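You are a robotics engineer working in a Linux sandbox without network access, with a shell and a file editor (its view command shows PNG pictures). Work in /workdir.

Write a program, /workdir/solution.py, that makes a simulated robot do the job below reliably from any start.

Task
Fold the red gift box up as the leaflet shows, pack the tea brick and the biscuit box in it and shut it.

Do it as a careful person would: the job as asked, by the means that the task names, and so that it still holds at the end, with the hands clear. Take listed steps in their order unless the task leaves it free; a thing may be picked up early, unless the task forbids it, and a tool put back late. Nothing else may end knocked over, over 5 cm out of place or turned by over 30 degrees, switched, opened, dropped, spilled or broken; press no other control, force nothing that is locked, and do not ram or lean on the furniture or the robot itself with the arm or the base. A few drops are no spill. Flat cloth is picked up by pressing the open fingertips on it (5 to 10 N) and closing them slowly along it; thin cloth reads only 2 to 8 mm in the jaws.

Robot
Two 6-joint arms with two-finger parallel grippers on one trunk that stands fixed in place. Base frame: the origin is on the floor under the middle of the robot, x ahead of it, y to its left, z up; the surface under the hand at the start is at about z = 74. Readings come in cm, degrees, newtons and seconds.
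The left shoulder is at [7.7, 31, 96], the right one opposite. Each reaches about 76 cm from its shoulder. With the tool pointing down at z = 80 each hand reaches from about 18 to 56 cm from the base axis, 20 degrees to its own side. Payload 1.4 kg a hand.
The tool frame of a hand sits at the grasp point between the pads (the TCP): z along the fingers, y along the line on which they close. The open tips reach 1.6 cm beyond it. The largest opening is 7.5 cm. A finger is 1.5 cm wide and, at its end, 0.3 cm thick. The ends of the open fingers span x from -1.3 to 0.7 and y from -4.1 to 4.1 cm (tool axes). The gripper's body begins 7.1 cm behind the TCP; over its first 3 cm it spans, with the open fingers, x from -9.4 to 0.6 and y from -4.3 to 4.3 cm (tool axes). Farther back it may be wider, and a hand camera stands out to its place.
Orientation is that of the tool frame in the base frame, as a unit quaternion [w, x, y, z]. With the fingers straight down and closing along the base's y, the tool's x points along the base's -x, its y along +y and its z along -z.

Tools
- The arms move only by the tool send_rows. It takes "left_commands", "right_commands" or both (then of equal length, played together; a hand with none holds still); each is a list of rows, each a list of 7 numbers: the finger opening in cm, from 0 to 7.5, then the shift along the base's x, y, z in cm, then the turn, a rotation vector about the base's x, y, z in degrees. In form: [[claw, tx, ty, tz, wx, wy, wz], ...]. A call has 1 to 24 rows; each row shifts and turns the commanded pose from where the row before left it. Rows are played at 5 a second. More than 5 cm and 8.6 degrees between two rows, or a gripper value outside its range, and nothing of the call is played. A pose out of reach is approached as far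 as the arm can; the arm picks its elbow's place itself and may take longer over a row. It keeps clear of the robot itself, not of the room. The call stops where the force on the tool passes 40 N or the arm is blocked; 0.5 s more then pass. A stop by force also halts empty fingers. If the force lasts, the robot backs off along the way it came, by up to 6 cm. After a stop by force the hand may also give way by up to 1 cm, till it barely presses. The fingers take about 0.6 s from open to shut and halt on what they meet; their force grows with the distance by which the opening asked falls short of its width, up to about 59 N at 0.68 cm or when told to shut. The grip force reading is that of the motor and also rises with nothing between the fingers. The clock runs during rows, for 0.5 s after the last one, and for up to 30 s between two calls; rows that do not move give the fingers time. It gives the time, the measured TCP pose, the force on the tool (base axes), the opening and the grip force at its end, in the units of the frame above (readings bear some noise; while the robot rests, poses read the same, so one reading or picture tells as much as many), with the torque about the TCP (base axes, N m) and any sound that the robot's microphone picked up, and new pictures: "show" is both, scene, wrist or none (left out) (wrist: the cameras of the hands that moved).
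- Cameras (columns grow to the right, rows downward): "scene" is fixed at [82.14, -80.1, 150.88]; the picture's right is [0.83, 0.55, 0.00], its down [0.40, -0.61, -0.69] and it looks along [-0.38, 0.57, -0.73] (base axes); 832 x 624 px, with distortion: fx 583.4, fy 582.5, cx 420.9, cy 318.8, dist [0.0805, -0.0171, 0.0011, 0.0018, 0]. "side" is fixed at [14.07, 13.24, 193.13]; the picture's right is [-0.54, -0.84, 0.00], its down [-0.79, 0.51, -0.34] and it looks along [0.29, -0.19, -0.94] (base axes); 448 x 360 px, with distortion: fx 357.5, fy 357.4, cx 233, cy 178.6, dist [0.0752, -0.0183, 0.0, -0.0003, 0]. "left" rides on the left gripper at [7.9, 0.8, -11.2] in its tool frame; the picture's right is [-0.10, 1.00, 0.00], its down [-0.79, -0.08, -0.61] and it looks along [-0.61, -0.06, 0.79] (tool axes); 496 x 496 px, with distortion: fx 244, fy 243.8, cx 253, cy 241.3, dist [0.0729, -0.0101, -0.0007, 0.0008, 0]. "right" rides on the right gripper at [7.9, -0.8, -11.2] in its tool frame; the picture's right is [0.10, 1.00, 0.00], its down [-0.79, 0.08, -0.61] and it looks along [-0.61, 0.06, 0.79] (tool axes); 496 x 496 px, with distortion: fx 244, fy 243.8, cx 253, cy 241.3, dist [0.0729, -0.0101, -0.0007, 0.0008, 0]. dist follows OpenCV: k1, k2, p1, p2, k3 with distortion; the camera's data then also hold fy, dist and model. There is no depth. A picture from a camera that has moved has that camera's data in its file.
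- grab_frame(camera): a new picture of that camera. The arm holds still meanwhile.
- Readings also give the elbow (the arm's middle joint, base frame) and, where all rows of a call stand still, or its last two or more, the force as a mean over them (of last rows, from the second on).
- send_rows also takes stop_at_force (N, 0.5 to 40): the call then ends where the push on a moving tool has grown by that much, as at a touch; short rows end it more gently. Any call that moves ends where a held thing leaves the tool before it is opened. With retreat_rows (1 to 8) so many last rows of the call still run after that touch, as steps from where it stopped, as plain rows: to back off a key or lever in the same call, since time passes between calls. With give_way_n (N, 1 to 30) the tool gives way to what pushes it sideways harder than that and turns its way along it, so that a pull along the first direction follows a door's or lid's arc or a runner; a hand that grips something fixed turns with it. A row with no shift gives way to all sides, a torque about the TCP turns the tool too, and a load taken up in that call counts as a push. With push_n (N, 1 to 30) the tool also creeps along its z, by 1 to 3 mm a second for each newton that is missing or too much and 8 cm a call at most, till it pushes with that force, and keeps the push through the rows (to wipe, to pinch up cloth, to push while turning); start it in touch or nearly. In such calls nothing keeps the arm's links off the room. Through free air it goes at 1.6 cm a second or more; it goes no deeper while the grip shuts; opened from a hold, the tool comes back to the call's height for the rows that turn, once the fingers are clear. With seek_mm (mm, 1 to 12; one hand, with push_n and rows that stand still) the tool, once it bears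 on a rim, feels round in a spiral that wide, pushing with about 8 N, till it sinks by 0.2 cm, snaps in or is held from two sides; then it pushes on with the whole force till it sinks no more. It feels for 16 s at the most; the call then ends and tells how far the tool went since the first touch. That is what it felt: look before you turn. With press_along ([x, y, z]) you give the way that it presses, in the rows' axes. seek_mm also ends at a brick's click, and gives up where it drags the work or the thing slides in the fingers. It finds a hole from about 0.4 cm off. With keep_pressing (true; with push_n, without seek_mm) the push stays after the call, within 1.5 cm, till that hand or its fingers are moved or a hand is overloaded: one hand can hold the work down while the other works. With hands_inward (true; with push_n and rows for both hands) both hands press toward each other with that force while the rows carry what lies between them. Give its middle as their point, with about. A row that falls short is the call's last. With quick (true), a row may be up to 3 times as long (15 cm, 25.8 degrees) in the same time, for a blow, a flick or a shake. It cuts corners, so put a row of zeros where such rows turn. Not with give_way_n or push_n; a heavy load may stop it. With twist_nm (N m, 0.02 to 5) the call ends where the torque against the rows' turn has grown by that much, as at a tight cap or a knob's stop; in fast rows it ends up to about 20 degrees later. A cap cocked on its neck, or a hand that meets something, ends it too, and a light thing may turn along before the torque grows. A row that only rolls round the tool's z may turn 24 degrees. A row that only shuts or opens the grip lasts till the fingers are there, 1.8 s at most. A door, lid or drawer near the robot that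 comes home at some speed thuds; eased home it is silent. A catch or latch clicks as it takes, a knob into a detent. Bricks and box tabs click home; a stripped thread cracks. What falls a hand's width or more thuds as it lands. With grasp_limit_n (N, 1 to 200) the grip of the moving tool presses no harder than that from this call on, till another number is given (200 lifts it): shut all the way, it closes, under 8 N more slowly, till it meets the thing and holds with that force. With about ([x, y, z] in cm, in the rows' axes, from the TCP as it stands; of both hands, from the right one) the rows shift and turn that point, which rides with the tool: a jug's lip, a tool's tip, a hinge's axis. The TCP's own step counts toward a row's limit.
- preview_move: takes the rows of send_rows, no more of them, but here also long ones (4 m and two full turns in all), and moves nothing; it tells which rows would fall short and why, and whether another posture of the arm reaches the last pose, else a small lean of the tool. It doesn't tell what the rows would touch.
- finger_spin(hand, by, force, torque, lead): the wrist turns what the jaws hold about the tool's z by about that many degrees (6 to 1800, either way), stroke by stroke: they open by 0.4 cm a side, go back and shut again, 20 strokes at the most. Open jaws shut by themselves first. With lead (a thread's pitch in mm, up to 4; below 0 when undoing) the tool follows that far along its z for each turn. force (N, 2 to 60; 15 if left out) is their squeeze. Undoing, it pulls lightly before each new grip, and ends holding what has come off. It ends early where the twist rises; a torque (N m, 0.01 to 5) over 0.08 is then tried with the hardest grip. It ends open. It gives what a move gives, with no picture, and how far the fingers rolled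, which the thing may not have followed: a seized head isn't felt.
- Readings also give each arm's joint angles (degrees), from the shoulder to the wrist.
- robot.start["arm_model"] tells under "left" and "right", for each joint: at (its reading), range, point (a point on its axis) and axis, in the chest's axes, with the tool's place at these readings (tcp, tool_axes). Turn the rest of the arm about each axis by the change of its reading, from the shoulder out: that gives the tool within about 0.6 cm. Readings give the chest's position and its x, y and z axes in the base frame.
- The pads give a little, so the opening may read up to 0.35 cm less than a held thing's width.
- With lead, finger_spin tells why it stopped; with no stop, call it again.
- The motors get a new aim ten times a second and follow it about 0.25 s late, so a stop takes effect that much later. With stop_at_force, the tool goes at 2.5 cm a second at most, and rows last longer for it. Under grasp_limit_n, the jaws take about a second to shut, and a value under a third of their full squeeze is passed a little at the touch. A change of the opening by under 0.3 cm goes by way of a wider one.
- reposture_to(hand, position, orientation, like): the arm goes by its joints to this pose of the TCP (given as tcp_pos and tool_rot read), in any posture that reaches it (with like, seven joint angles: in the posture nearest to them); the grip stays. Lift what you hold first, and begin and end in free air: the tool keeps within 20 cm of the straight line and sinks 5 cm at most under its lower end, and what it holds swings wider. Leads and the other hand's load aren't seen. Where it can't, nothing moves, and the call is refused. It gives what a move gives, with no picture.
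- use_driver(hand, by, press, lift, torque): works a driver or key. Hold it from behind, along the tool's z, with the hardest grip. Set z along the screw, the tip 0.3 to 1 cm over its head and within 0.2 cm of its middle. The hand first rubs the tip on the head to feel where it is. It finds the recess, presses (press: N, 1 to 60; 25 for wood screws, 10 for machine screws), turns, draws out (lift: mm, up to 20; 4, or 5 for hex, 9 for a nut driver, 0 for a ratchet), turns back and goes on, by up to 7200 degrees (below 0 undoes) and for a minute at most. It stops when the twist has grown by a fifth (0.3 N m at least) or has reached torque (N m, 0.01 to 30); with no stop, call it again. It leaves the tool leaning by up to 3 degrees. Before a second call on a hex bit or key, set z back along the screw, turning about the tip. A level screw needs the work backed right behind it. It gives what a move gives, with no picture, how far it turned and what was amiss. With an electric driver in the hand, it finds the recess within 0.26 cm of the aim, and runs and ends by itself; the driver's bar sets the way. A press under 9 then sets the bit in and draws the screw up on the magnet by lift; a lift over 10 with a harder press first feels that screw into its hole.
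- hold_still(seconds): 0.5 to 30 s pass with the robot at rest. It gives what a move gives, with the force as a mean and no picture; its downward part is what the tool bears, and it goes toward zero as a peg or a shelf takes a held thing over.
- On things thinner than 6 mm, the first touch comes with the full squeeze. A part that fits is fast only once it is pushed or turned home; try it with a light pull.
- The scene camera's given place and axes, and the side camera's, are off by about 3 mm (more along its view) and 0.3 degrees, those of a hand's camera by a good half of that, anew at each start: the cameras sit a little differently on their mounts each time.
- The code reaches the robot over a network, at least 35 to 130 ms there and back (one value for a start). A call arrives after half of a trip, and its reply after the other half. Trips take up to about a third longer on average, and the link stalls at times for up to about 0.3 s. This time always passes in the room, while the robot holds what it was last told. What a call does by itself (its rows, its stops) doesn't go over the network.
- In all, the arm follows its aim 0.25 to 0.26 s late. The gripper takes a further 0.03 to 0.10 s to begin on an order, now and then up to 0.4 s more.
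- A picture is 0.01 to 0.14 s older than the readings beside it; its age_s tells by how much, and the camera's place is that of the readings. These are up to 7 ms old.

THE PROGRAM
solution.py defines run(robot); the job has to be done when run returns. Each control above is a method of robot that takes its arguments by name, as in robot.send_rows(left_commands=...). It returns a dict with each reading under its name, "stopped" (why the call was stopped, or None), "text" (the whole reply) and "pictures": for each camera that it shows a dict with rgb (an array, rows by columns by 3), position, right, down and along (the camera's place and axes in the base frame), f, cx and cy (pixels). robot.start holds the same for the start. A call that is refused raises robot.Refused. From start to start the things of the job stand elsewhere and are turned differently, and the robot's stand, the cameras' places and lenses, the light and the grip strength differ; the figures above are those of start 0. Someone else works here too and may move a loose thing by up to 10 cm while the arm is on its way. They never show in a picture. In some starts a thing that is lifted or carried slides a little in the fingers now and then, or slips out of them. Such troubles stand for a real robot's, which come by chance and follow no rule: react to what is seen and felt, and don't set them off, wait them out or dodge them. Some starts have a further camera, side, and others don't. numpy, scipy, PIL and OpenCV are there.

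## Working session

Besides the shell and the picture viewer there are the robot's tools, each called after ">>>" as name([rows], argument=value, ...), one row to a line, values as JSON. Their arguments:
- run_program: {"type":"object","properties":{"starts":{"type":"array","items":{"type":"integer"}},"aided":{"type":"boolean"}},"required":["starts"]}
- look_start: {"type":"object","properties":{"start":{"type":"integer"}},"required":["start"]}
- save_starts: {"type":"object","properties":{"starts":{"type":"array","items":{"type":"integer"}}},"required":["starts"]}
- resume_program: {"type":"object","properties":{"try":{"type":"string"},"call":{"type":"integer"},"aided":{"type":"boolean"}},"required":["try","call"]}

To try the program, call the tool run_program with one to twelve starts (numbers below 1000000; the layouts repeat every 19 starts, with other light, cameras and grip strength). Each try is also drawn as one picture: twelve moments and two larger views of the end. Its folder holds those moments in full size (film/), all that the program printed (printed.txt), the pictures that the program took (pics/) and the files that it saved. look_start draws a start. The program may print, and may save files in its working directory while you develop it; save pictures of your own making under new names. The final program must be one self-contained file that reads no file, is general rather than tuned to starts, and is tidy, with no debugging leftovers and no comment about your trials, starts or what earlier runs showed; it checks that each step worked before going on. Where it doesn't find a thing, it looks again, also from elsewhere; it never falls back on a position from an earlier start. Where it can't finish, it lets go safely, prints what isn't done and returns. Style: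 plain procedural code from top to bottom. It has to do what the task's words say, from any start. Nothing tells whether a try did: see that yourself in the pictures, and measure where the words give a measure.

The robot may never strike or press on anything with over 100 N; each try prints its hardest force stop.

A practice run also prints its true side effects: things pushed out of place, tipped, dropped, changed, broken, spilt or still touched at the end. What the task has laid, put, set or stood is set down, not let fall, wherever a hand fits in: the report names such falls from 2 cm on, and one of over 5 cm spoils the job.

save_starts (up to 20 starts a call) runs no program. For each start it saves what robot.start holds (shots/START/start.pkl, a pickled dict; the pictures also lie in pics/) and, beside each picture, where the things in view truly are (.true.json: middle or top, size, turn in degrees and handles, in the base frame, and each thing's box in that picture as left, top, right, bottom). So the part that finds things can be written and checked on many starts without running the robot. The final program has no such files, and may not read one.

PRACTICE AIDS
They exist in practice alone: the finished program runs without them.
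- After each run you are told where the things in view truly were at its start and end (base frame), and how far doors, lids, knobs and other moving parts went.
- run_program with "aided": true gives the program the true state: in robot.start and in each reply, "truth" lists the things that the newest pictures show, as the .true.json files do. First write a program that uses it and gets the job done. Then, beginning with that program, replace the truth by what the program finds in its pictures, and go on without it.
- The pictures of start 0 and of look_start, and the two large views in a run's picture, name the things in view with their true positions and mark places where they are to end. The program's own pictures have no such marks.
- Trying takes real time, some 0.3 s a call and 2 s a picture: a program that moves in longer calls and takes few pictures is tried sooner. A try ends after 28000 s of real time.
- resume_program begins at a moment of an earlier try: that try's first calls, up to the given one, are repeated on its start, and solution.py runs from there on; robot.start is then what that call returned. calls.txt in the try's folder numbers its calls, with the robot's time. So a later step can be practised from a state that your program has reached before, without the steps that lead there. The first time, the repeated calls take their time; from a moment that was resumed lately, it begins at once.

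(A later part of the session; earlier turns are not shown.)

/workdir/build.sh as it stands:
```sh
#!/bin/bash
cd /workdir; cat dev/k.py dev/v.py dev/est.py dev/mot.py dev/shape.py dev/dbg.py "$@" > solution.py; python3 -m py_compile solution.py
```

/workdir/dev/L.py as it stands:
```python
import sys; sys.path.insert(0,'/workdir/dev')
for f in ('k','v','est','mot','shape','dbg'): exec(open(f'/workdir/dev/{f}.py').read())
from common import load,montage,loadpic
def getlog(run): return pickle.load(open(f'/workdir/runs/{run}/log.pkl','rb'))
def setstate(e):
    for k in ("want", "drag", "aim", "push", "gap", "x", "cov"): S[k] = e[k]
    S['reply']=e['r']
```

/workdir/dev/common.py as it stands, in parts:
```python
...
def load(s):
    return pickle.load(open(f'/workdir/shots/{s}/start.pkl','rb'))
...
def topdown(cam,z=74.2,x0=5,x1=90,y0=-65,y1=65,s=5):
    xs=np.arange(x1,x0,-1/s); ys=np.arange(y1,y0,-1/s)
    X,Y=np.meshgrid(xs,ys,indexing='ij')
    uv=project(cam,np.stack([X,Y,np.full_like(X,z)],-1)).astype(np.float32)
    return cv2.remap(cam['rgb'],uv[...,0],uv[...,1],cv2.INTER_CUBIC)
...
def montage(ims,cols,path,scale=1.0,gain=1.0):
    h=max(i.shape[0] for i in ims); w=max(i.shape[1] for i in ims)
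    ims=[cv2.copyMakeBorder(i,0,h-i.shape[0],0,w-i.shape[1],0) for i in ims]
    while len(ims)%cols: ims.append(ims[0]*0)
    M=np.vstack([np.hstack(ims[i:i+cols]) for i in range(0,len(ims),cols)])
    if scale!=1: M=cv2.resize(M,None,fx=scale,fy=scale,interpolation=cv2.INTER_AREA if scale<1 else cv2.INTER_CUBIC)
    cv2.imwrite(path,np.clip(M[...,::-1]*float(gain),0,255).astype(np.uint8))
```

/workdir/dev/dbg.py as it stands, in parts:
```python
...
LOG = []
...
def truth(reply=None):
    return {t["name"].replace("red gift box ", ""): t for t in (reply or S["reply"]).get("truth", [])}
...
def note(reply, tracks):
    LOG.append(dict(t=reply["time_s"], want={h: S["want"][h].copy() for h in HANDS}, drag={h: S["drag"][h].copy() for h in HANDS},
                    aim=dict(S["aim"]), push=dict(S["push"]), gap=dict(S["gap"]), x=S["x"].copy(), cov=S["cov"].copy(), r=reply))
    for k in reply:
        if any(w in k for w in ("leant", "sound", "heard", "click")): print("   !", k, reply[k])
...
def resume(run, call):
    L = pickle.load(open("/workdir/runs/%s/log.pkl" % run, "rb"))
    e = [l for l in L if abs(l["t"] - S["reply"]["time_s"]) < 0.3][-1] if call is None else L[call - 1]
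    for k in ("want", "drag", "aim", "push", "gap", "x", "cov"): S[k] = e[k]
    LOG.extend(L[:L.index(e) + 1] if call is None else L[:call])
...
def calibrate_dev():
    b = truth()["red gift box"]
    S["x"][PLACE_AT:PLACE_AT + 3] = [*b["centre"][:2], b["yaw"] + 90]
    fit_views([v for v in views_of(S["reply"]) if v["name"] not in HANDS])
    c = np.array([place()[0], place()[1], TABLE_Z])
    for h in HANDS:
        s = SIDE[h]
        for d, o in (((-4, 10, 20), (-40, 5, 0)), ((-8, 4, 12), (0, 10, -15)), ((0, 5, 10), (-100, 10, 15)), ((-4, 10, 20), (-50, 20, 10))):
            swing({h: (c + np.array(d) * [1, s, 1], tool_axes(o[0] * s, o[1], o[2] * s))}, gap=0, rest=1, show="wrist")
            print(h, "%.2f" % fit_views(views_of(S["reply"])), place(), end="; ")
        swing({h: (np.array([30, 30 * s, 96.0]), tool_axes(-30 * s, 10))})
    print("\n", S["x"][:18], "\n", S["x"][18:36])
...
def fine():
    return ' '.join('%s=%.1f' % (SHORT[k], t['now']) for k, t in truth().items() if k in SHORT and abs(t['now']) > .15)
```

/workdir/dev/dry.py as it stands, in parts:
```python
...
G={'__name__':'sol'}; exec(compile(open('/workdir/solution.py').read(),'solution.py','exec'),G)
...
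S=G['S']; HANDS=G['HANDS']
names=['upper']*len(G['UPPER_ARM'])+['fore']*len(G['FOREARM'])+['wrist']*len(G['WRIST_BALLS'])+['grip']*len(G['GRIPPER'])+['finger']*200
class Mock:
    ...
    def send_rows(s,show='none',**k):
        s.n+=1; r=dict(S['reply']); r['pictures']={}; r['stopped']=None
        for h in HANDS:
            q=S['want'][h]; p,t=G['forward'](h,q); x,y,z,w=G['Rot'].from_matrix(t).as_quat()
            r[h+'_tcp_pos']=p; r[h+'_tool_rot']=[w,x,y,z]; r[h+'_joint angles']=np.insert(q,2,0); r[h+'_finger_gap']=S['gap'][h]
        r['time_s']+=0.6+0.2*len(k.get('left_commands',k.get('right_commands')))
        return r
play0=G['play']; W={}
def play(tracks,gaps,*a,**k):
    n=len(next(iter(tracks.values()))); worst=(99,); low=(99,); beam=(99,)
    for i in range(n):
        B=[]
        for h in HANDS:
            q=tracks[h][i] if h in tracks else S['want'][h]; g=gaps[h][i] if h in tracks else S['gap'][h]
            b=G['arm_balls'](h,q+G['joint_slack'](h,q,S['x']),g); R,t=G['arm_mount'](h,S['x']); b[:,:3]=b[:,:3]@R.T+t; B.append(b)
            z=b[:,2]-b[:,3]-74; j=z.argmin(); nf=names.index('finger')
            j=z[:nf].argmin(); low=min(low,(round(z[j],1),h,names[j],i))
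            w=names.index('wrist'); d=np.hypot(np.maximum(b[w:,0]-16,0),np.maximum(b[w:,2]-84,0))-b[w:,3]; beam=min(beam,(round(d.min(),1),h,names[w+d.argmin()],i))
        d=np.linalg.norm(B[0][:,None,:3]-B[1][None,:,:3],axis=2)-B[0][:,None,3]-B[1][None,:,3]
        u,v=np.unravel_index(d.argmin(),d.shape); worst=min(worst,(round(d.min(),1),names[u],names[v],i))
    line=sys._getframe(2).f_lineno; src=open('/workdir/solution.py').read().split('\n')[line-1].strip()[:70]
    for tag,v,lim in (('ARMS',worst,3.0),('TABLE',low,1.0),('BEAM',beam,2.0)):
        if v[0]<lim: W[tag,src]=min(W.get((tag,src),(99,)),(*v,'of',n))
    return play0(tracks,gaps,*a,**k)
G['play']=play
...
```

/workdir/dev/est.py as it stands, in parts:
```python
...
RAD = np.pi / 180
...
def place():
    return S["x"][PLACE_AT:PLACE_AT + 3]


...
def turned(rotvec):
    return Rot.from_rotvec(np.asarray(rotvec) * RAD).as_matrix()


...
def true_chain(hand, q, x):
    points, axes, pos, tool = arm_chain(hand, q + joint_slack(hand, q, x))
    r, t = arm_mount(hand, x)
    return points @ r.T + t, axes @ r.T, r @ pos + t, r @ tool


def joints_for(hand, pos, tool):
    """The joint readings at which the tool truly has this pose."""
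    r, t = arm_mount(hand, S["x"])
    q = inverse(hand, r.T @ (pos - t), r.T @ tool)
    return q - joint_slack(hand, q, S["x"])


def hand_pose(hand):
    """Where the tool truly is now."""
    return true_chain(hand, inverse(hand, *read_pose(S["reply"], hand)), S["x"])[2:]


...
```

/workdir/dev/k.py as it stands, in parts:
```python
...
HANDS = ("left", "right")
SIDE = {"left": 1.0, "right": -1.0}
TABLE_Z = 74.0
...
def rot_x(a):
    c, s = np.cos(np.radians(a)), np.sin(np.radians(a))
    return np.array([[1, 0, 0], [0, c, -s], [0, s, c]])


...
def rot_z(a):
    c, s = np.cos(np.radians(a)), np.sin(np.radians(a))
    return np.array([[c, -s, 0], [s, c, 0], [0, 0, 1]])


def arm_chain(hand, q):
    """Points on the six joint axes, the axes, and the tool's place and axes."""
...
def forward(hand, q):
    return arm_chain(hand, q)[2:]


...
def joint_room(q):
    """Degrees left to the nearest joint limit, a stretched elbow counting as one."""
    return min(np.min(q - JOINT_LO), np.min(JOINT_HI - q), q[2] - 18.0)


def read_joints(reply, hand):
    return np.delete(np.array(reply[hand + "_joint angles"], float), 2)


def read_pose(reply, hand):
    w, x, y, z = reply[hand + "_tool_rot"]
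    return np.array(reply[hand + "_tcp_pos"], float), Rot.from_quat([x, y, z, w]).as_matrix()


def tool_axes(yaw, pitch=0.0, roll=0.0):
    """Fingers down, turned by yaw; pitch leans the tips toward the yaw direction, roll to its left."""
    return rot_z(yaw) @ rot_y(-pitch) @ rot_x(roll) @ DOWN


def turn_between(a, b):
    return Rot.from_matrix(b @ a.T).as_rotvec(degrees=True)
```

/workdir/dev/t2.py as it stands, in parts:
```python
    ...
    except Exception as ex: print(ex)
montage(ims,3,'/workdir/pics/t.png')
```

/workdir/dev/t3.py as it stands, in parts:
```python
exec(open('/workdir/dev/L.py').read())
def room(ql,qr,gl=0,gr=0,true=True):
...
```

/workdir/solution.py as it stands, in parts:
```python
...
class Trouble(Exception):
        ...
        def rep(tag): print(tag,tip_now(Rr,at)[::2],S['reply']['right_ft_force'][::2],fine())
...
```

```bash
cd /workdir; cat > dev/mot.py <<'E'

# ---------------------------------------------------------------- moving
STICK = np.array([0.24, 0.8, 0.6, 0.45, 0.5, 0.42])  # degrees by which friction holds each joint back
STIFF = np.array([70.0, 70.0, 80.0, 14.0, 14.0, 8.0])  # N m per radian of each joint's servo
TIP = np.array([0.0, 0.0, 1.75])  # end of the shut fingers in the tool frame
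NO_FORCE = np.zeros(3)


class Trouble(Exception):
    pass


def to_base(point):
    """A point of the box frame (z from the table up) in the base frame."""
    return rot_z(place()[2]) @ np.asarray(point, float) + [place()[0], place()[1], TABLE_Z]


def to_box(point):
    return rot_z(place()[2]).T @ (point - [place()[0], place()[1], TABLE_Z])


def way(point, lean, gap=0.0, finger=0, force=NO_FORCE, at=(0, 0, 0)):
    """A waypoint in the box frame: the fingertips (or that of one finger) on a point, pushing with a force."""
    turn = rot_z(place()[2])
    tool = turn @ (lean if np.ndim(lean) == 2 else tool_axes(*lean))
    return to_base(point) - tool @ (TIP + [0, finger * gap / 2, 0] + at), tool, gap, turn @ np.asarray(force, float)


def aimed(hand):
    return (*true_chain(hand, S["want"][hand], S["x"])[2:], S["gap"][hand], S["push"][hand])


def reachable(hand, pose, room=2.0):
    return joint_room(joints_for(hand, *pose[:2])) >= room


def lead_for(hand, q, force):
    """Degrees by which the joints must be led for the fingertips to push with this force."""
    points, axes, pos, tool = arm_chain(hand, q)
    return np.degrees(np.sum(axes * np.cross(pos + tool @ TIP - points, force), 1) / 100 / STIFF)


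def play(tracks, show="none", **options):
    """Run lists of (joints, opening, force), one to a row, leading each joint by its friction and its load."""
    for hand, track in tracks.items():
        tight = min((row[0] for row in track), key=joint_room)
        if joint_room(tight) < 0.8:
            raise Trouble("a pose lies out of the %s arm's reach %s" % (hand, np.round(tight)))
    steps = {}
    for hand, track in tracks.items():
        steps[hand] = []
        for q, gap, force in track:
            S["drag"][hand] = np.clip(S["drag"][hand] + (q - S["want"][hand]) / 0.1, -1, 1)
            pos, tool = forward(hand, q + STICK * S["drag"][hand] + lead_for(hand, q, force))
            old_pos, old_tool = S["aim"][hand]
            steps[hand].append(np.r_[gap, pos - old_pos, turn_between(old_tool, tool)])
            S["aim"][hand], S["want"][hand], S["gap"][hand], S["push"][hand] = (pos, tool), q, gap, force
    rows = {hand: [] for hand in tracks}
    for row in zip(*steps.values()):
        parts = int(max(max(np.linalg.norm(r[1:4]) / 4.8, np.linalg.norm(r[4:]) / 8.4) for r in row)) + 1
        for hand, r in zip(steps, row):
            rows[hand] += [[float(v) for v in (r[0], *(r[1:] / parts))]] * parts
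    count = len(next(iter(rows.values())))
    for first in range(0, count, 24):
        reply = S["robot"].send_rows(show=show if first + 24 >= count else "none", **options,
                                     **{hand + "_commands": rows[hand][first:first + 24] for hand in rows})
        S["reply"] = reply
        note(reply, tracks)
        short = [key for key in reply if "out of reach" in key]
        if reply["stopped"] or short:
            for hand in tracks:
                S["aim"][hand], S["want"][hand] = read_pose(reply, hand), read_joints(reply, hand)
                S["drag"][hand], S["push"][hand] = np.zeros(6), NO_FORCE
            raise Trouble(reply["stopped"] or reply[short[0]])
    return reply


def move(speed=12.0, rest=0, show="none", **paths):
    """Take the hands through lists of waypoints, in straight lines and in step with each other."""
    paths = {hand: [aimed(hand)] + (path if isinstance(path, list) else [path]) for hand, path in paths.items()}
    tracks = {hand: [] for hand in paths}
    for k in range(1, max(len(path) for path in paths.values())):
        legs = {hand: (path[min(k - 1, len(path) - 1)], path[min(k, len(path) - 1)]) for hand, path in paths.items()}
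        count = max(max(np.linalg.norm(b[0] - a[0]) * 5 / speed, np.linalg.norm(turn_between(a[1], b[1])) / min(6.0, speed),
                        abs(b[2] - a[2]) / 2.0, np.linalg.norm(b[3] - a[3]) / 6.0) for a, b in legs.values())
        count = max(1, int(np.ceil(count - 1e-6)))
        for hand, (a, b) in legs.items():
            turn = turn_between(a[1], b[1])
            for f in np.arange(1, count + 1) / count:
                tool = turned(turn * f) @ a[1]
                tip = (a[0] + a[1] @ TIP) * (1 - f) + (b[0] + b[1] @ TIP) * f
                tracks[hand].append((joints_for(hand, tip - tool @ TIP, tool), a[2] + (b[2] - a[2]) * f, a[3] + (b[3] - a[3]) * f))
    for hand, track in tracks.items():
        track += [track[-1] if track else (S["want"][hand], S["gap"][hand], S["push"][hand])] * rest
    return play(tracks, show)


def swing(rest=0, show="none", **targets):
    """Take the hands to waypoints through free air, turning the joints evenly."""
    goal = {hand: joints_for(hand, *target[:2]) for hand, target in targets.items()}
    count = 1
    while True:
        tracks = {hand: [S["want"][hand] + (q - S["want"][hand]) * i / count for i in range(count + 1)]
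                  for hand, q in goal.items()}
        poses = [[forward(hand, q) for q in track] for hand, track in tracks.items()]
        if all(np.linalg.norm(b[0] - a[0]) < 3.2 and np.linalg.norm(turn_between(a[1], b[1])) < 6.0
               for row in poses for a, b in zip(row, row[1:])):
            break
        count += 1
    return play({hand: [(q, targets[hand][2], NO_FORCE) for q in track[1:] + [track[-1]] * rest]
                 for hand, track in tracks.items()}, show)


def tip_now(hand, finger=0, at=(0, 0, 0)):
    pos, tool = hand_pose(hand)
    return to_box(pos + tool @ (TIP + [0, finger * S["gap"][hand] / 2, 0] + at))


def tip_aimed(hand, finger=0, at=(0, 0, 0)):
    pos, tool = aimed(hand)[:2]
    return to_box(pos + tool @ (TIP + [0, finger * S["gap"][hand] / 2, 0] + at))
E
python3 - <<'E'
s=open('/workdir/dev/dry.py').read()
s=s.replace("def play(tracks,gaps,*a,**k):","def play(tracks,*a,**k):").replace("q=tracks[h][i] if h in tracks else S['want'][h]; g=gaps[h][i] if h in tracks else S['gap'][h]","q,g=tracks[h][i][:2] if h in tracks else (S['want'][h],S['gap'][h])").replace("play0(tracks,gaps,*a,**k)","play0(tracks,*a,**k)")
open('/workdir/dev/dry.py','w').write(s)
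s=open('/workdir/dev/dbg.py').read()
s=s.replace("""swing({h: (c + np.array(d) * [1, s, 1], tool_axes(o[0] * s, o[1], o[2] * s))}, gap=0, rest=1, show="wrist")""","""swing(rest=1, show="wrist", **{h: (c + np.array(d) * [1, s, 1], tool_axes(o[0] * s, o[1], o[2] * s), 0.0)})""")
s=s.replace("swing({h: (np.array([30, 30 * s, 96.0]), tool_axes(-30 * s, 10))})","swing(**{h: (np.array([30, 30 * s, 96.0]), tool_axes(-30 * s, 10), 0.0)})")
s+='''def rep(tag, h, finger=0):
    r = S["reply"]; b = truth().get("red gift box")
    print("#%d" % len(LOG), tag, tip_now(h, finger), "d", tip_now(h, finger) - tip_aimed(h, finger), "F", np.round(rot_z(-place()[2]) @ r[h + "_ft_force"], 0), fine(), b and (b["centre"], b["yaw"] + 90))
'''
open('/workdir/dev/dbg.py','w').write(s)
E
cat > dev/e4.py <<'E'
def main():
    resume('005_start18',10)
    oL=(-30,10,-25); Y=-2.0; o=(90,0,-8)
    P=lambda x,z,f=(0,0,0): way((x,Y,z),o,4.0,1,f)
    def A(a,N,r=6.45,up=0):
        c,s=np.cos(a*RAD),np.sin(a*RAD)
        return P(-5.9-r*c,0.25+r*s,(N*c+up*s,0,-N*s+up*c))
    swing(left=way((4,0,6),oL),right=P(-13,6),show='both')
    move(6,left=[way((4,0,2),oL),way((4,0,.6),oL),way((4,0,.6),oL,force=(-6,0,-25))],right=[P(-12.9,2),P(-12.9,.2)])
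    move(3,2,right=P(-12.3,.2,(12,0,-3))); rep('edge','right',1)
    for a in (3,6,9,13,18,24,30,38,46):
        move(3,1,right=A(a,12,up=1.5)); rep(a,'right',1)
    move(3,1,right=A(46,0,6.3)); rep('unload','right',1)
    move(3,1,right=A(40,0,8.5),show='both'); rep('off','right',1)
E
./build.sh dev/e4.py; python3 dev/dry.py
```

```text
dry calls 14 time 21
ARMS 2.8 grip finger 1 of 3 | move(3,1,right=A(a,12,up=1.5)); rep(a,'right',1)
ARMS 2.8 grip finger 0 of 4 | move(3,1,right=A(46,0,6.3)); rep('unload','right',1)
```

>>> resume_program(try="005_start18", call=10, aided=true)

```text
start 18: the program ran to its end; ended at 38 s after 3 calls; force stops 0; side effects: gift box is still touched; gift box front is still touched; picture: runs/017_start18/film.png
truly, at the start (base frame, cm): red gift box middle [39.9, -1.8, 74.1], turned -92.0 degrees; tea brick middle [61.8, 20.9, 75.0], turned 143.0 degrees; red gift box inside top [40.3, -1.8, 74.3], turned -92.0 degrees; biscuit box middle [39.8, -35.1, 74.9], turned -59.0 degrees; red gift box right wall top middle [39.5, -18.5, 74.1], turned to 0.0 degrees (shut 90.0, open 0.0); red gift box right outer wall middle [39.6, -14.9, 74.1], turned to -0.0 degrees (shut 90.0, open 0.0); red gift box right inner wall middle [39.4, -22.0, 74.1], turned to 0.0 degrees (shut 90.0, open 0.0); red gift box right front ear middle [30.6, -13.7, 74.1], turned to -0.0 degrees (shut 90.0, open 0.0); red gift box right back ear middle [48.6, -14.2, 74.1], turned to 0.0 degrees (shut 90.0, open 0.0); red gift box front wall middle [30.8, -1.6, 74.1], turned to 0.0 degrees (shut 90.0, open 0.0); red gift box back wall middle [49.1, -2.1, 74.1], turned to -0.0 degrees (shut 90.0, open 0.0); red gift box right lid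 wing middle [57.8, -13.4, 74.1], turned to 0.0 degrees (shut 90.0, open 0.0); red gift box lid middle [58.1, -2.3, 74.1], turned to -0.0 degrees (shut 90.0, open 0.0); red gift box left front ear middle [31.3, 10.5, 74.1], turned to -0.0 degrees (shut 90.0, open 0.0); red gift box left outer wall middle [40.3, 11.3, 74.1], turned to -0.0 degrees (shut 90.0, open 0.0); red gift box left back ear middle [49.3, 10.1, 74.1], turned to 0.0 degrees (shut 90.0, open 0.0)
truly, at the end (base frame, cm): red gift box middle [39.9, -1.8, 74.1], turned -92.0 degrees; tea brick middle [61.8, 20.9, 75.0], turned 143.0 degrees; red gift box inside top [40.3, -1.8, 74.3], turned -92.0 degrees; biscuit box middle [39.8, -35.1, 74.9], turned -59.0 degrees; red gift box front wall middle [30.8, -1.6, 74.1], turned to -0.0 degrees (shut 90.0, open 0.0); red gift box back wall middle [49.1, -2.1, 74.1], turned to 0.0 degrees (shut 90.0, open 0.0); red gift box right front ear middle [30.6, -13.7, 74.1], turned to 0.0 degrees (shut 90.0, open 0.0); red gift box left back ear middle [49.3, 10.0, 74.1], turned to 0.0 degrees (shut 90.0, open 0.0); red gift box left outer wall middle [40.3, 11.3, 74.1], turned to 0.0 degrees (shut 90.0, open 0.0); red gift box right back ear middle [48.6, -14.2, 74.1], turned to 0.0 degrees (shut 90.0, open 0.0); red gift box left front ear middle [31.3, 10.5, 74.1], turned to 0.0 degrees (shut 90.0, open 0.0); red gift box lid middle [58.1, -2.3, 74.2], turned to -0.0 degrees (shut 90.0, open 0.0); red gift box right outer wall middle [39.6, -14.9, 74.1], turned to 0.0 degrees (shut 90.0, open 0.0); red gift box left wall top middle [40.4, 14.9, 74.2], turned to -0.0 degrees (shut 90.0, open 0.0); red gift box left lid wing middle [58.4, 8.8, 74.2], turned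 to -0.0 degrees (shut 90.0, open 0.0); red gift box right wall top middle [39.5, -18.5, 74.2], turned to -0.0 degrees (shut 90.0, open 0.0)
truly, parts that move: red gift box right wall top turns from 90 (shut) to 0 (open) degrees: 0 at the start, 0 to 0 on the way, -0 at the end; red gift box right outer wall turns from 90 (shut) to 0 (open) degrees: -0 at the start, -0 to -0 on the way, 0 at the end; red gift box right inner wall turns from 90 (shut) to 0 (open) degrees: 0 at the start, 0 to 0 on the way, 0 at the end; red gift box right front ear turns from 90 (shut) to 0 (open) degrees: -0 at the start, -0 to -0 on the way, 0 at the end; red gift box right back ear turns from 90 (shut) to 0 (open) degrees: 0 at the start, 0 to 0 on the way, 0 at the end; red gift box front wall turns from 90 (shut) to 0 (open) degrees: 0 at the start, 0 to 0 on the way, -0 at the end; red gift box back wall turns from 90 (shut) to 0 (open) degrees: -0 at the start, -0 to -0 on the way, 0 at the end; red gift box right lid wing turns from 90 (shut) to 0 (open) degrees: 0 at the start, 0 to 0 on the way, 0 at the end
TROUBLE row 3 (row 3: the arm would meet the other arm; short by 0.4 cm and 1.0 degrees)
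```

```bash
cd /workdir; python3 - <<'E'
s=open('/workdir/dev/dry.py').read()
s=s.replace("""        s.n+=1; r=dict(S['reply']);""","""        rows={h:np.array(k.get(h+'_commands',[])) for h in HANDS}; n=max(len(v) for v in rows.values())
        if s.cmd is None: s.cmd=AIM0
        for i in range(n):
            B=[]
            for h in HANDS:
                p,t=s.cmd[h]
                if len(rows[h]): s.cmd[h]=p,t=p+rows[h][i,1:4],G['turned'](rows[h][i,4:])@t
                q=G['inverse'](h,p,t); B.append(G['arm_balls'](h,q,rows[h][i,0] if len(rows[h]) else S['gap'][h]))
                if G['joint_room'](q)<-1.5: W['CMDLIM',SRC[0]]=(-9,h,np.round(q))
            d=np.linalg.norm(B[0][:,None,:3]-B[1][None,:,:3],axis=2)-B[0][:,None,3]-B[1][None,:,3]
            u,v=np.unravel_index(d.argmin(),d.shape)
            if d.min()<2.0: W['CMD',SRC[0]]=min(W.get(('CMD',SRC[0]),(99,)),(round(d.min(),1),names[u],names[v],i))
        s.n+=1; r=dict(S['reply']);""")
s=s.replace("s.n=0","s.n=0; s.cmd=None").replace("W={}","W={}; SRC=['']; AIM0={}")
s=s.replace("    for tag,v,lim in","    SRC[0]=src\n    if not AIM0: AIM0.update(S['aim'])\n    for tag,v,lim in").replace("('ARMS',worst,3.0)","('ARMS',worst,2.5)")
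open('/workdir/dev/dry.py','w').write(s)
E
python3 dev/dry.py; sed -i 's/oL=(-30,10,-25); Y=-2.0/oL=(-30,-5,-30); Y=-2.0/; s/(4,0,/(5,0,/g; s/way((x,Y,z),o,4.0/way((x,Y,z),o,3.2/' dev/e4.py; ./build.sh dev/e4.py; python3 dev/dry.py
```

```text
dry calls 14 time 21
CMD -2.9 fore wrist 1 | move(3,1,right=A(a,12,up=1.5)); rep(a,'right',1)
CMD -2.4 fore wrist 0 | move(3,1,right=A(46,0,6.3)); rep('unload','right',1)
CMD -0.6 fore wrist 0 | move(3,1,right=A(40,0,8.5),show='both'); rep('off','right',1)
CMD 0.2 fore wrist 2 | move(3,2,right=P(-12.3,.2,(12,0,-3))); rep('edge','right',1)
TROUBLE a pose lies out of the left arm's reach [29. 83. 13. 89. 59. -2.]
dry calls 0 time 0
ARMS 0.5 fore wrist 13 of 14 | swing(left=way((5,0,6),oL),right=P(-13,6),show='both')
```

```bash
cd /workdir; cat > dev/e4.py <<'E'
def main():
    resume('005_start18',10)
    oL=(-20,5,-20); X=-8.7; o=(0,0,8)
    P=lambda y,z,f=(0,0,0),o=o: way((X,y,z),o,3.2,-1,f)
    def A(a,N,r=5.45,up=0):
        c,s=np.cos(a*RAD),np.sin(a*RAD)
        return P(-9.5-r*c,0.25+r*s,(0,N*c+up*s,-N*s+up*c))
    swing(left=way((X,6,6),oL),right=P(-15.5,6),show='both')
    move(6,left=[way((X,6,2),oL),way((X,6,.6),oL),way((X,6,.6),oL,force=(0,-4,-22))],right=[P(-15.5,2),P(-15.5,.2)])
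    move(3,2,right=P(-14.9,.2,(0,10,-3))); rep('edge','right',-1)
    for a in (3,6,9,13,18,24,30,38,46):
        move(3,1,right=A(a,10,up=.5)); rep(a,'right',-1)
    move(3,1,right=A(46,0,5.3)); rep('unload','right',-1)
    move(3,1,right=A(40,0,7.5),show='both'); rep('off','right',-1)
E
./build.sh dev/e4.py; python3 dev/dry.py
```

```text
dry calls 14 time 19
```

>>> resume_program(try="005_start18", call=10, aided=true)

```text
start 18: the program ran to its end; ended at 49 s after 14 calls; force stops 0; side effects: gift box front is still touched; picture: runs/018_start18/film.png
truly, at the start (base frame, cm): red gift box middle [39.9, -1.8, 74.1], turned -92.0 degrees; tea brick middle [61.8, 20.9, 75.0], turned 143.0 degrees; red gift box inside top [40.3, -1.8, 74.3], turned -92.0 degrees; biscuit box middle [39.8, -35.1, 74.9], turned -59.0 degrees; red gift box right wall top middle [39.5, -18.5, 74.1], turned to 0.0 degrees (shut 90.0, open 0.0); red gift box right outer wall middle [39.6, -14.9, 74.1], turned to -0.0 degrees (shut 90.0, open 0.0); red gift box right inner wall middle [39.4, -22.0, 74.1], turned to 0.0 degrees (shut 90.0, open 0.0); red gift box right front ear middle [30.6, -13.7, 74.1], turned to -0.0 degrees (shut 90.0, open 0.0); red gift box right back ear middle [48.6, -14.2, 74.1], turned to 0.0 degrees (shut 90.0, open 0.0); red gift box front wall middle [30.8, -1.6, 74.1], turned to 0.0 degrees (shut 90.0, open 0.0); red gift box back wall middle [49.1, -2.1, 74.1], turned to -0.0 degrees (shut 90.0, open 0.0); red gift box right lid wing middle [57.8, -13.4, 74.1], turned to 0.0 degrees (shut 90.0, open 0.0); red gift box lid middle [58.1, -2.3, 74.1], turned to -0.0 degrees (shut 90.0, open 0.0); red gift box left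 front ear middle [31.3, 10.5, 74.1], turned to -0.0 degrees (shut 90.0, open 0.0); red gift box left outer wall middle [40.3, 11.3, 74.1], turned to -0.0 degrees (shut 90.0, open 0.0); red gift box left back ear middle [49.3, 10.1, 74.1], turned to 0.0 degrees (shut 90.0, open 0.0)
truly, at the end (base frame, cm): red gift box middle [40.0, -1.8, 74.2], turned -92.0 degrees; tea brick middle [61.8, 20.9, 75.0], turned 143.0 degrees; red gift box inside top [40.3, -1.8, 74.3], turned -92.0 degrees; biscuit box middle [39.8, -35.1, 74.9], turned -59.0 degrees; red gift box left front ear middle [31.3, 10.5, 74.2], turned to 0.0 degrees (shut 90.0, open 0.0); red gift box right front ear middle [30.6, -13.7, 74.5], turned to 7.6 degrees (shut 90.0, open 0.0); red gift box front wall middle [30.8, -1.6, 74.1], turned to 0.0 degrees (shut 90.0, open 0.0); red gift box right outer wall middle [39.6, -14.9, 74.2], turned to -0.0 degrees (shut 90.0, open 0.0); red gift box left outer wall middle [40.3, 11.3, 74.2], turned to 0.0 degrees (shut 90.0, open 0.0); red gift box right wall top middle [39.5, -18.5, 74.2], turned to -0.0 degrees (shut 90.0, open 0.0); red gift box right inner wall middle [39.4, -22.0, 74.2], turned to -0.0 degrees (shut 90.0, open 0.0); red gift box left wall top middle [40.4, 14.9, 74.2], turned to -0.0 degrees (shut 90.0, open 0.0); red gift box left inner wall middle [40.5, 18.4, 74.2], turned to -0.0 degrees (shut 90.0, open 0.0); red gift box left back ear middle [49.3, 10.1, 74.2], turned to -0.0 degrees (shut 90.0, open 0.0); red gift box right back ear middle [48.6, -14.2, 74.2], turned to -0.0 degrees (shut 90.0, open 0.0); red gift box back wall middle [49.1, -2.1, 74.2], turned to -0.0 degrees (shut 90.0, open 0.0)
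truly, parts that move: red gift box right wall top turns from 90 (shut) to 0 (open) degrees: 0 at the start, 0 to 0 on the way, -0 at the end; red gift box right outer wall turns from 90 (shut) to 0 (open) degrees: -0 at the start, -0 to -0 on the way, -0 at the end; red gift box right inner wall turns from 90 (shut) to 0 (open) degrees: 0 at the start, 0 to 0 on the way, -0 at the end; red gift box right front ear turns from 90 (shut) to 0 (open) degrees: -0 at the start, -0 to 25.3 on the way, 7.6 at the end; red gift box right back ear turns from 90 (shut) to 0 (open) degrees: 0 at the start, 0 to 0 on the way, -0 at the end; red gift box front wall turns from 90 (shut) to 0 (open) degrees: 0 at the start, 0 to 0 on the way, 0 at the end; red gift box back wall turns from 90 (shut) to 0 (open) degrees: -0 at the start, -0 to -0 on the way, -0 at the end; red gift box right lid wing turns from 90 (shut) to 0 (open) degrees: 0 at the start, 0 to 0 on the way, 0 at the end
#13 edge [ -8.82 -14.86   0.25] d [-0.07  0.06  0.05] F [ -1. -10.   5.]  ([40.0, -1.8, 74.2], -2.0)
#14 3 [ -8.75 -14.82   0.71] d [0.03 0.1  0.17] F [ 0. -9. -2.] RFe=3.3 ([40.0, -1.8, 74.2], -2.0)
#15 6 [ -8.79 -14.74   1.07] d [-0.    0.15  0.25] F [ 0. -7. -1.] RFe=7.6 ([40.0, -1.8, 74.2], -2.0)
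#16 9 [ -8.82 -14.75   1.19] d [-0.05  0.12  0.09] F [-1. -7. -2.] RFe=8.6 ([40.0, -1.8, 74.2], -2.0)
#17 13 [ -8.79 -14.72   1.55] d [-0.05  0.14  0.06] F [-1. -7. -1.] RFe=12.6 ([40.0, -1.8, 74.2], -2.0)
#18 18 [ -8.77 -14.63   2.  ] d [-0.08  0.16  0.06] F [ 1. -8. -1.] RFe=17.7 ([40.0, -1.8, 74.2], -2.0)
#19 24 [ -8.77 -14.53   2.33] d [-0.02 -0.03 -0.14] F [-0. -9.  1.] RFe=21.4 ([40.0, -1.8, 74.2], -2.0)
#20 30 [ -8.79 -14.4    2.69] d [-0.04 -0.16 -0.29] F [ 1. -7.  0.] RFe=25.3 ([40.0, -1.8, 74.2], -2.0)
#21 38 [ -8.52 -11.32   3.48] d [ 0.23  2.5  -0.13] F [ 1.  1. -1.] RFe=7.6 ([40.0, -1.8, 74.2], -2.0)
#22 46 [ -8.37 -10.96   3.94] d [ 0.38  2.34 -0.23] F [-2. -2.  0.] RFe=7.6 ([40.0, -1.8, 74.2], -2.0)
#23 unload [ -8.67 -12.88   3.89] d [ 0.08  0.32 -0.18] F [-1.  0. -0.] RFe=7.6 ([40.0, -1.8, 74.2], -2.0)
#24 off [ -8.97 -15.19   5.12] d [-0.14 -0.04  0.05] F [ 2.  1. -0.] RFe=7.6 ([40.0, -1.8, 74.2], -2.0)
```

```bash
cd /workdir
cat > dev/e4.py <<'E'
def main():
    resume('005_start18',10)
    oL=(-30,10,-25); Y=-3.0
    P=lambda x,z,lean,f=(0,0,0): way((x,Y,z),(90,0,-lean),3.2,1,f)
    def r(tag): print(tag,tip_now('right',1)[::2],np.round(S['reply']['right_ft_force'][::2]),fine(),end=' | ')
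    swing(left=way((4,2,6),oL),right=P(-13,6,8),show='both')
    move(6,left=[way((4,2,2),oL),way((4,2,.6),oL),way((4,2,.6),oL,force=(-4,0,-22))],right=[P(-13,2,8),P(-13,.1,8)])
    z0=tip_now('right',1)[2]; r('z0')
    move(3,1,right=P(-12.3,z0,8,(6,0,-2))); r('edge')
    move(3,1,right=P(-12.3,z0+.4,8,(6,0,0))); r('lift')
    move(3,0,right=P(-13.0,z0+.4,8)); r('off'); print()
    for lean,press in ((8,4),(15,4),(25,4),(8,2)):
        move(5,right=[P(-12.9,1,lean),P(-12.9,z0,lean,(0,0,-press))]); r('LEAN %d'%lean)
        move(3,1,right=P(-12.3,z0,lean,(7,0,-press))); r('edge')
        move(3,1,right=P(-12.3,z0+.3,lean,(7,0,0))); r('lift')
        move(5,1,right=P(-12.3,z0+.5,30,(7,0,1))); r('turn')
        move(3,1,right=P(-12.0,z0+1.1,32,(7,0,1))); r('more')
        move(3,0,right=[P(-12.3,z0+.3,30,(4,0,0)),P(-13.2,z0+.3,30)]); r('off'); print()
    rep('end','right',1)
E
./build.sh dev/e4.py; python3 dev/dry.py
```

```text
dry calls 29 time 40
BEAM 1.7 right grip 3 of 4 | move(3,0,right=[P(-12.3,z0+.3,30,(4,0,0)),P(-13.2,z0+.3,30)]); r('off'
```

>>> resume_program(try="005_start18", call=10, aided=true)

```text
start 18: the program ran to its end; ended at 70 s after 29 calls; force stops 0; side effects: gift box is still touched; picture: runs/019_start18/film.png
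truly, at the start (base frame, cm): red gift box middle [39.9, -1.8, 74.1], turned -92.0 degrees; tea brick middle [61.8, 20.9, 75.0], turned 143.0 degrees; red gift box inside top [40.3, -1.8, 74.3], turned -92.0 degrees; biscuit box middle [39.8, -35.1, 74.9], turned -59.0 degrees; red gift box right wall top middle [39.5, -18.5, 74.1], turned to 0.0 degrees (shut 90.0, open 0.0); red gift box right outer wall middle [39.6, -14.9, 74.1], turned to -0.0 degrees (shut 90.0, open 0.0); red gift box right inner wall middle [39.4, -22.0, 74.1], turned to 0.0 degrees (shut 90.0, open 0.0); red gift box right front ear middle [30.6, -13.7, 74.1], turned to -0.0 degrees (shut 90.0, open 0.0); red gift box right back ear middle [48.6, -14.2, 74.1], turned to 0.0 degrees (shut 90.0, open 0.0); red gift box front wall middle [30.8, -1.6, 74.1], turned to 0.0 degrees (shut 90.0, open 0.0); red gift box back wall middle [49.1, -2.1, 74.1], turned to -0.0 degrees (shut 90.0, open 0.0); red gift box right lid wing middle [57.8, -13.4, 74.1], turned to 0.0 degrees (shut 90.0, open 0.0); red gift box lid middle [58.1, -2.3, 74.1], turned to -0.0 degrees (shut 90.0, open 0.0); red gift box left front ear middle [31.3, 10.5, 74.1], turned to -0.0 degrees (shut 90.0, open 0.0); red gift box left outer wall middle [40.3, 11.3, 74.1], turned to -0.0 degrees (shut 90.0, open 0.0); red gift box left back ear middle [49.3, 10.1, 74.1], turned to 0.0 degrees (shut 90.0, open 0.0)
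truly, at the end (base frame, cm): red gift box middle [39.9, -1.8, 74.1], turned -91.0 degrees; tea brick middle [61.8, 20.9, 75.0], turned 143.0 degrees; red gift box inside top [40.3, -1.9, 74.3], turned -91.0 degrees; biscuit box middle [39.8, -35.1, 74.9], turned -59.0 degrees; red gift box front wall middle [30.8, -1.6, 74.2], turned to 1.1 degrees (shut 90.0, open 0.0); red gift box back wall middle [49.1, -2.1, 74.1], turned to 0.0 degrees (shut 90.0, open 0.0); red gift box right front ear middle [30.6, -13.7, 74.2], turned to -0.0 degrees (shut 90.0, open 0.0); red gift box left back ear middle [49.2, 10.0, 74.2], turned to 0.0 degrees (shut 90.0, open 0.0); red gift box left outer wall middle [40.3, 11.3, 74.1], turned to 0.0 degrees (shut 90.0, open 0.0); red gift box lid middle [58.1, -2.3, 74.2], turned to -0.0 degrees (shut 90.0, open 0.0); red gift box left wall top middle [40.4, 14.8, 74.2], turned to -0.0 degrees (shut 90.0, open 0.0); red gift box right back ear middle [48.6, -14.2, 74.2], turned to 0.0 degrees (shut 90.0, open 0.0); red gift box left front ear middle [31.2, 10.5, 74.2], turned to 0.0 degrees (shut 90.0, open 0.0); red gift box right outer wall middle [39.6, -14.9, 74.2], turned to 0.0 degrees (shut 90.0, open 0.0); red gift box left lid wing middle [58.4, 8.8, 74.2], turned to 0.0 degrees (shut 90.0, open 0.0); red gift box left inner wall middle [40.4, 18.4, 74.2], turned to -0.0 degrees (shut 90.0, open 0.0)
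truly, parts that move: red gift box right wall top turns from 90 (shut) to 0 (open) degrees: 0 at the start, 0 to 0 on the way, -0 at the end; red gift box right outer wall turns from 90 (shut) to 0 (open) degrees: -0 at the start, -0 to -0 on the way, 0 at the end; red gift box right inner wall turns from 90 (shut) to 0 (open) degrees: 0 at the start, 0 to 0 on the way, 0 at the end; red gift box right front ear turns from 90 (shut) to 0 (open) degrees: -0 at the start, -0 to -0 on the way, -0 at the end; red gift box right back ear turns from 90 (shut) to 0 (open) degrees: 0 at the start, 0 to 0 on the way, 0 at the end; red gift box front wall turns from 90 (shut) to 0 (open) degrees: 0 at the start, 0 to 5.5 on the way, 1.1 at the end; red gift box back wall turns from 90 (shut) to 0 (open) degrees: -0 at the start, -0 to -0 on the way, 0 at the end; red gift box right lid wing turns from 90 (shut) to 0 (open) degrees: 0 at the start, 0 to 0 on the way, 0 at the end
z0 [-13.14   0.24] [0. 5.]  | edge [-12.29   0.29] [-6.  3.]  | lift [-12.2    0.47] [-6. -2.] F=0.6 | off [-12.94   0.71] [ 2. -1.] F=1.2 | 
LEAN 8 [-13.38   0.18] [-0.  8.] F=1.2 | edge [-12.28   0.27] [-7.  4.] F=0.7 | lift [-12.17   0.55] [-6. -3.] F=1.8 | turn [-12.13   0.71] [-3. -2.] F=2.8 | more [-12.05   1.04] [-4. -2.] F=5.5 | off [-13.33   0.49] [ 1. -1.] F=1.1 | 
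LEAN 15 [-13.4    0.22] [-2. 13.] F=1.1 | edge [-12.3    0.31] [-7.  4.] F=0.4 | lift [-12.2    0.52] [-6. -3.] F=1.1 | turn [-12.13   0.79] [-4. -1.] F=2.7 | more [-10.33   2.4 ] [ 0. -1.] F=0.8 | off [-13.     0.68] [ 2. -1.] F=0.8 | 
LEAN 25 [-13.58   0.28] [-3. 10.] F=0.8 | edge [-12.3   0.4] [-8.  7.] F=0.3 | lift [-12.2    0.78] [-6. -4.] F=2.3 | turn [-10.57   1.79] [-1. -1.] F=0.9 | more [-9.82  2.79] [ 0. -2.] F=0.9 | off [-13.09   0.68] [ 1. -0.] F=0.5 | 
LEAN 8 [-13.53   0.22] [-2.  6.] F=0.5 | edge [-12.26   0.29] [-7.  2.]  | lift [-12.18   0.44] [-6. -1.] F=0.2 | turn [-12.11   0.72] [-4. -2.] F=1.9 | more [-10.18   2.55] [ 0. -1.] F=1.1 | off [-13.04   0.71] [ 1. -1.] F=1.1 | 
#39 end [-13.04  -3.34   0.71] d [ 0.16 -0.33  0.17] F [ 1.  2. -1.] F=1.1 ([39.9, -1.8, 74.1], -1.0)
```

```bash
cd /workdir; cat > dev/t4.py <<'E'
exec(open('/workdir/dev/L.py').read())
import common
ims=[]
for s in range(19):
    d=load(s); T=common.truth(s)
    im=common.topdown(d['pictures']['side'],x0=10,x1=85,y0=-55,y1=55,s=3).copy()
    im=(255*(im/255.)**0.7).astype(np.uint8)
    px=lambda p:(int((55-p[1])*3),int((85-p[0])*3))
    for x in (20,40,60): cv2.line(im,px((x,55)),px((x,-55)),(0,255,255),1)
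    cv2.line(im,px((10,0)),px((85,0)),(0,255,255),1)
    cv2.putText(im,str(s),(4,16),0,0.6,(255,255,0),2); ims.append(im)
montage(ims,4,'/workdir/pics/t.png')
E
python3 dev/t4.py
```

```text
(no output)
```

View /workdir/pics/t.png

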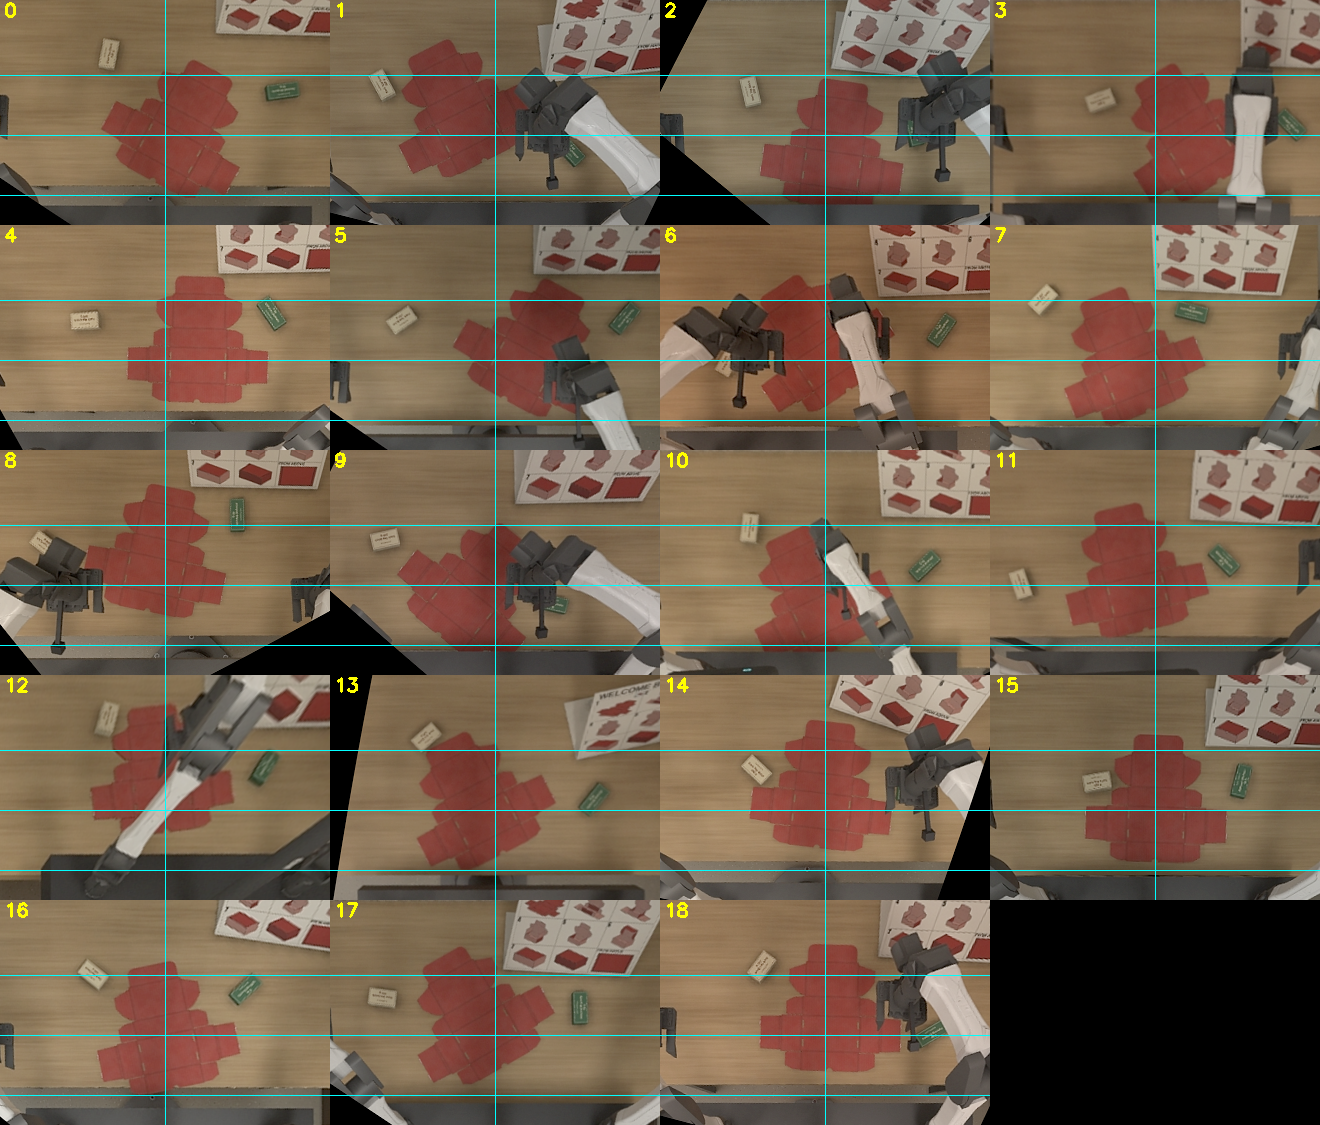

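```bash
cd /workdir; cat > dev/e4.py <<'E'
def pry(h,X,Y0,r,N,angles,pitch,follow=0.5,gap=3.2):
    s=SIDE[h]; f=int(s); at=(0.6,0,0)
    def A(a,N,dr=0,z0=0.2,up=0.0):
        c,n=np.cos(a*RAD),np.sin(a*RAD)
        tool=rot_x(s*a*follow)@tool_axes(6*s,pitch,-8*s)
        return way((X,s*(Y0+(r+dr)*c),z0+(r+dr)*n),tool,gap,f,(0,-s*(N*c+up*n),-N*n+up*c),at)
    def p(tag): print(tag,tip_now(h,f,at)[1:],np.round(S['reply'][h+'_ft_force'][1:]),fine(),end=' | ')
    return A,p,at
def main():
    resume('005_start18',10)
    A,p,at=pry('left',19.5,8.7,5.6,14,None,22)
    oR=(20,25,20)
    H=lambda z,f=(0,0,0): way((18.5,-3,z),oR,force=f)
    swing(left=A(0,0,.6,6),right=H(6),show='both')
    move(6,right=[H(2),H(.6),H(.6,(0,5,-26))],left=[A(0,0,.6,2),A(0,0,.6,.05)])
    z0=tip_now('left',1,at)[2]; p('z0')
    move(3,2,left=A(0,9,0,z0,-3)); p('edge')
    for a,up in ((4,0),(10,1.5),(18,3),(26,3.5),(33,3.5)):
        move(3,1,left=A(a,15,0,z0,up)); p(a)
    move(3,0,left=[A(33,0,0,z0),A(33,0,1,z0)]); p('off'); print()
    move(right=[H(.6),H(6)],left=A(10,0,3,5))
    A,p,at=pry('right',0,17.01,6.34,14,None,10)
    oL=(-20,10,-20)
    H=lambda z,f=(0,0,0): way((0,0,z),oL,force=f)
    swing(right=way((5,-20,9),(0,10,10)),left=way((5,12,9),(0,10,-10)))
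    swing(right=A(0,0,.6,6),left=H(6),show='both')
    move(6,left=[H(2),H(.6),H(.6,(0,-5,-26))],right=[A(0,0,.6,2),A(0,0,.6,.05)])
    z0=tip_now('right',-1,at)[2]; p('z0')
    move(3,2,right=A(0,9,0,z0,-3)); p('edge')
    for a,up in ((4,0),(10,1),(18,1.5),(26,2.5),(34,3),(42,3),(50,3)):
        move(3,1,right=A(a,14,0,z0,up)); p(a)
    move(3,0,right=[A(50,0,0,z0),A(50,0,1,z0)]); p('off'); print()
    rep('end','right',-1)
E
./build.sh dev/e4.py; python3 dev/dry.py
```

```text
z0 [14.91  0.05] [-1.  0.]  | edge [14.31  0.04] [-1.  0.]  | 4 [14.29  0.43] [-1.  0.]  | 10 [14.22  1.02] [-1.  0.]  | 18 [14.03  1.77] [-1.  0.]  | 26 [13.74  2.5 ] [-1.  0.]  | TROUBLE a pose lies out of the left arm's reach [ 24.  83.  13.  63. 105.  23.]
dry calls 7 time 12
CMD 0.6 finger wrist 1 | move(3,1,left=A(a,15,0,z0,up)); p(a)
```

```bash
cd /workdir; python3 - <<'E'
exec(open('/workdir/dev/L.py').read())
import common
for s in range(19):
    T=common.truth(s); b=T['red gift box']; l=[t for n,t in T.items() if 'leaf' in n or 'sheet' in n or 'stand' in n]
    print(s,b['centre'][:2],(b['yaw']+90+180)%360-180,[(n[:3],T[n]['centre'][:2]) for n in ('tea brick','biscuit box') if n in T],[(t['centre'][:2],t['yaw']) for t in l])
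E
sed -i "s/    resume('005_start18',10)/    calibrate_dev()/; s/pry('left',19.5,8.7,5.6,14,None,22)/pry('left',19.5,8.7,5.6,14,None,10)/; s/oR=(20,25,20)/oR=(10,32,25)/; s/way((18.5,-3,z)/way((17,-4,z)/" dev/e4.py; ./build.sh dev/e4.py; python3 dev/dry.py 16 | tail -8
```

```text
0 [35.6, -2.2] -28.0 [('tea', [66.3, 18.3]), ('bis', [54.4, -39.0])] []
1 [42.6, 9.1] 27.0 [('tea', [56.5, 37.4]), ('bis', [34.8, -24.4])] []
2 [28.6, -1.9] -8.0 [('tea', [54.2, 25.2]), ('bis', [41.6, -28.9])] []
3 [35.1, -14.7] 32.0 [('tea', [51.1, 18.2]), ('bis', [43.1, -44.6])] []
4 [38.5, -10.7] -2.0 [('tea', [53.0, 26.4]), ('bis', [55.5, -35.3])] []
5 [37.8, -9.0] -29.0 [('tea', [53.1, 30.5]), ('bis', [53.8, -42.8])] []
6 [40.3, -1.6] 34.0 [('tea', [39.5, 30.7]), ('bis', [49.9, -39.5])] []
7 [34.2, 6.2] 22.0 [('tea', [59.4, 36.2]), ('bis', [55.5, -12.6])] []
8 [43.5, 3.4] -12.0 [('tea', [53.3, 38.9]), ('bis', [63.0, -24.3])] []
9 [32.7, 11.3] -39.0 [('tea', [54.3, 36.8]), ('bis', [33.3, -18.0])] []
10 [30.7, 0.0] 26.0 [('tea', [58.8, 24.4]), ('bis', [46.7, -33.5])] []
11 [37.1, 5.5] 13.0 [('tea', [39.8, 43.6]), ('bis', [48.0, -23.2])] []
12 [44.4, 0.3] 7.0 [('tea', [68.8, 19.1]), ('bis', [52.6, -33.0])] []
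13 [36.5, 3.5] 27.0 [('tea', [64.1, 23.3]), ('bis', [43.3, -32.0])] []
14 [40.0, 1.8] -7.0 [('tea', [53.2, 23.1]), ('bis', [48.5, -25.9])] []
15 [35.0, -0.3] -2.0 [('tea', [48.7, 19.1]), ('bis', [49.3, -28.4])] [([70.5, -37.7], -90.0)]
16 [35.0, -1.1] 12.0 [('tea', [60.4, 24.1]), ('bis', [55.7, -26.4])] []
17 [40.6, 3.0] 30.0 [('tea', [52.3, 37.4]), ('bis', [48.9, -27.9])] [([70.4, -24.1], -93.0)]
18 [39.9, -1.8] -2.0 [('tea', [61.8, 20.9]), ('bis', [39.8, -35.1])] []
dry calls 32 time 64
```

```bash
cd /workdir; python3 dev/dry.py 11 | tail -8;
```

```text
dry calls 32 time 65
```

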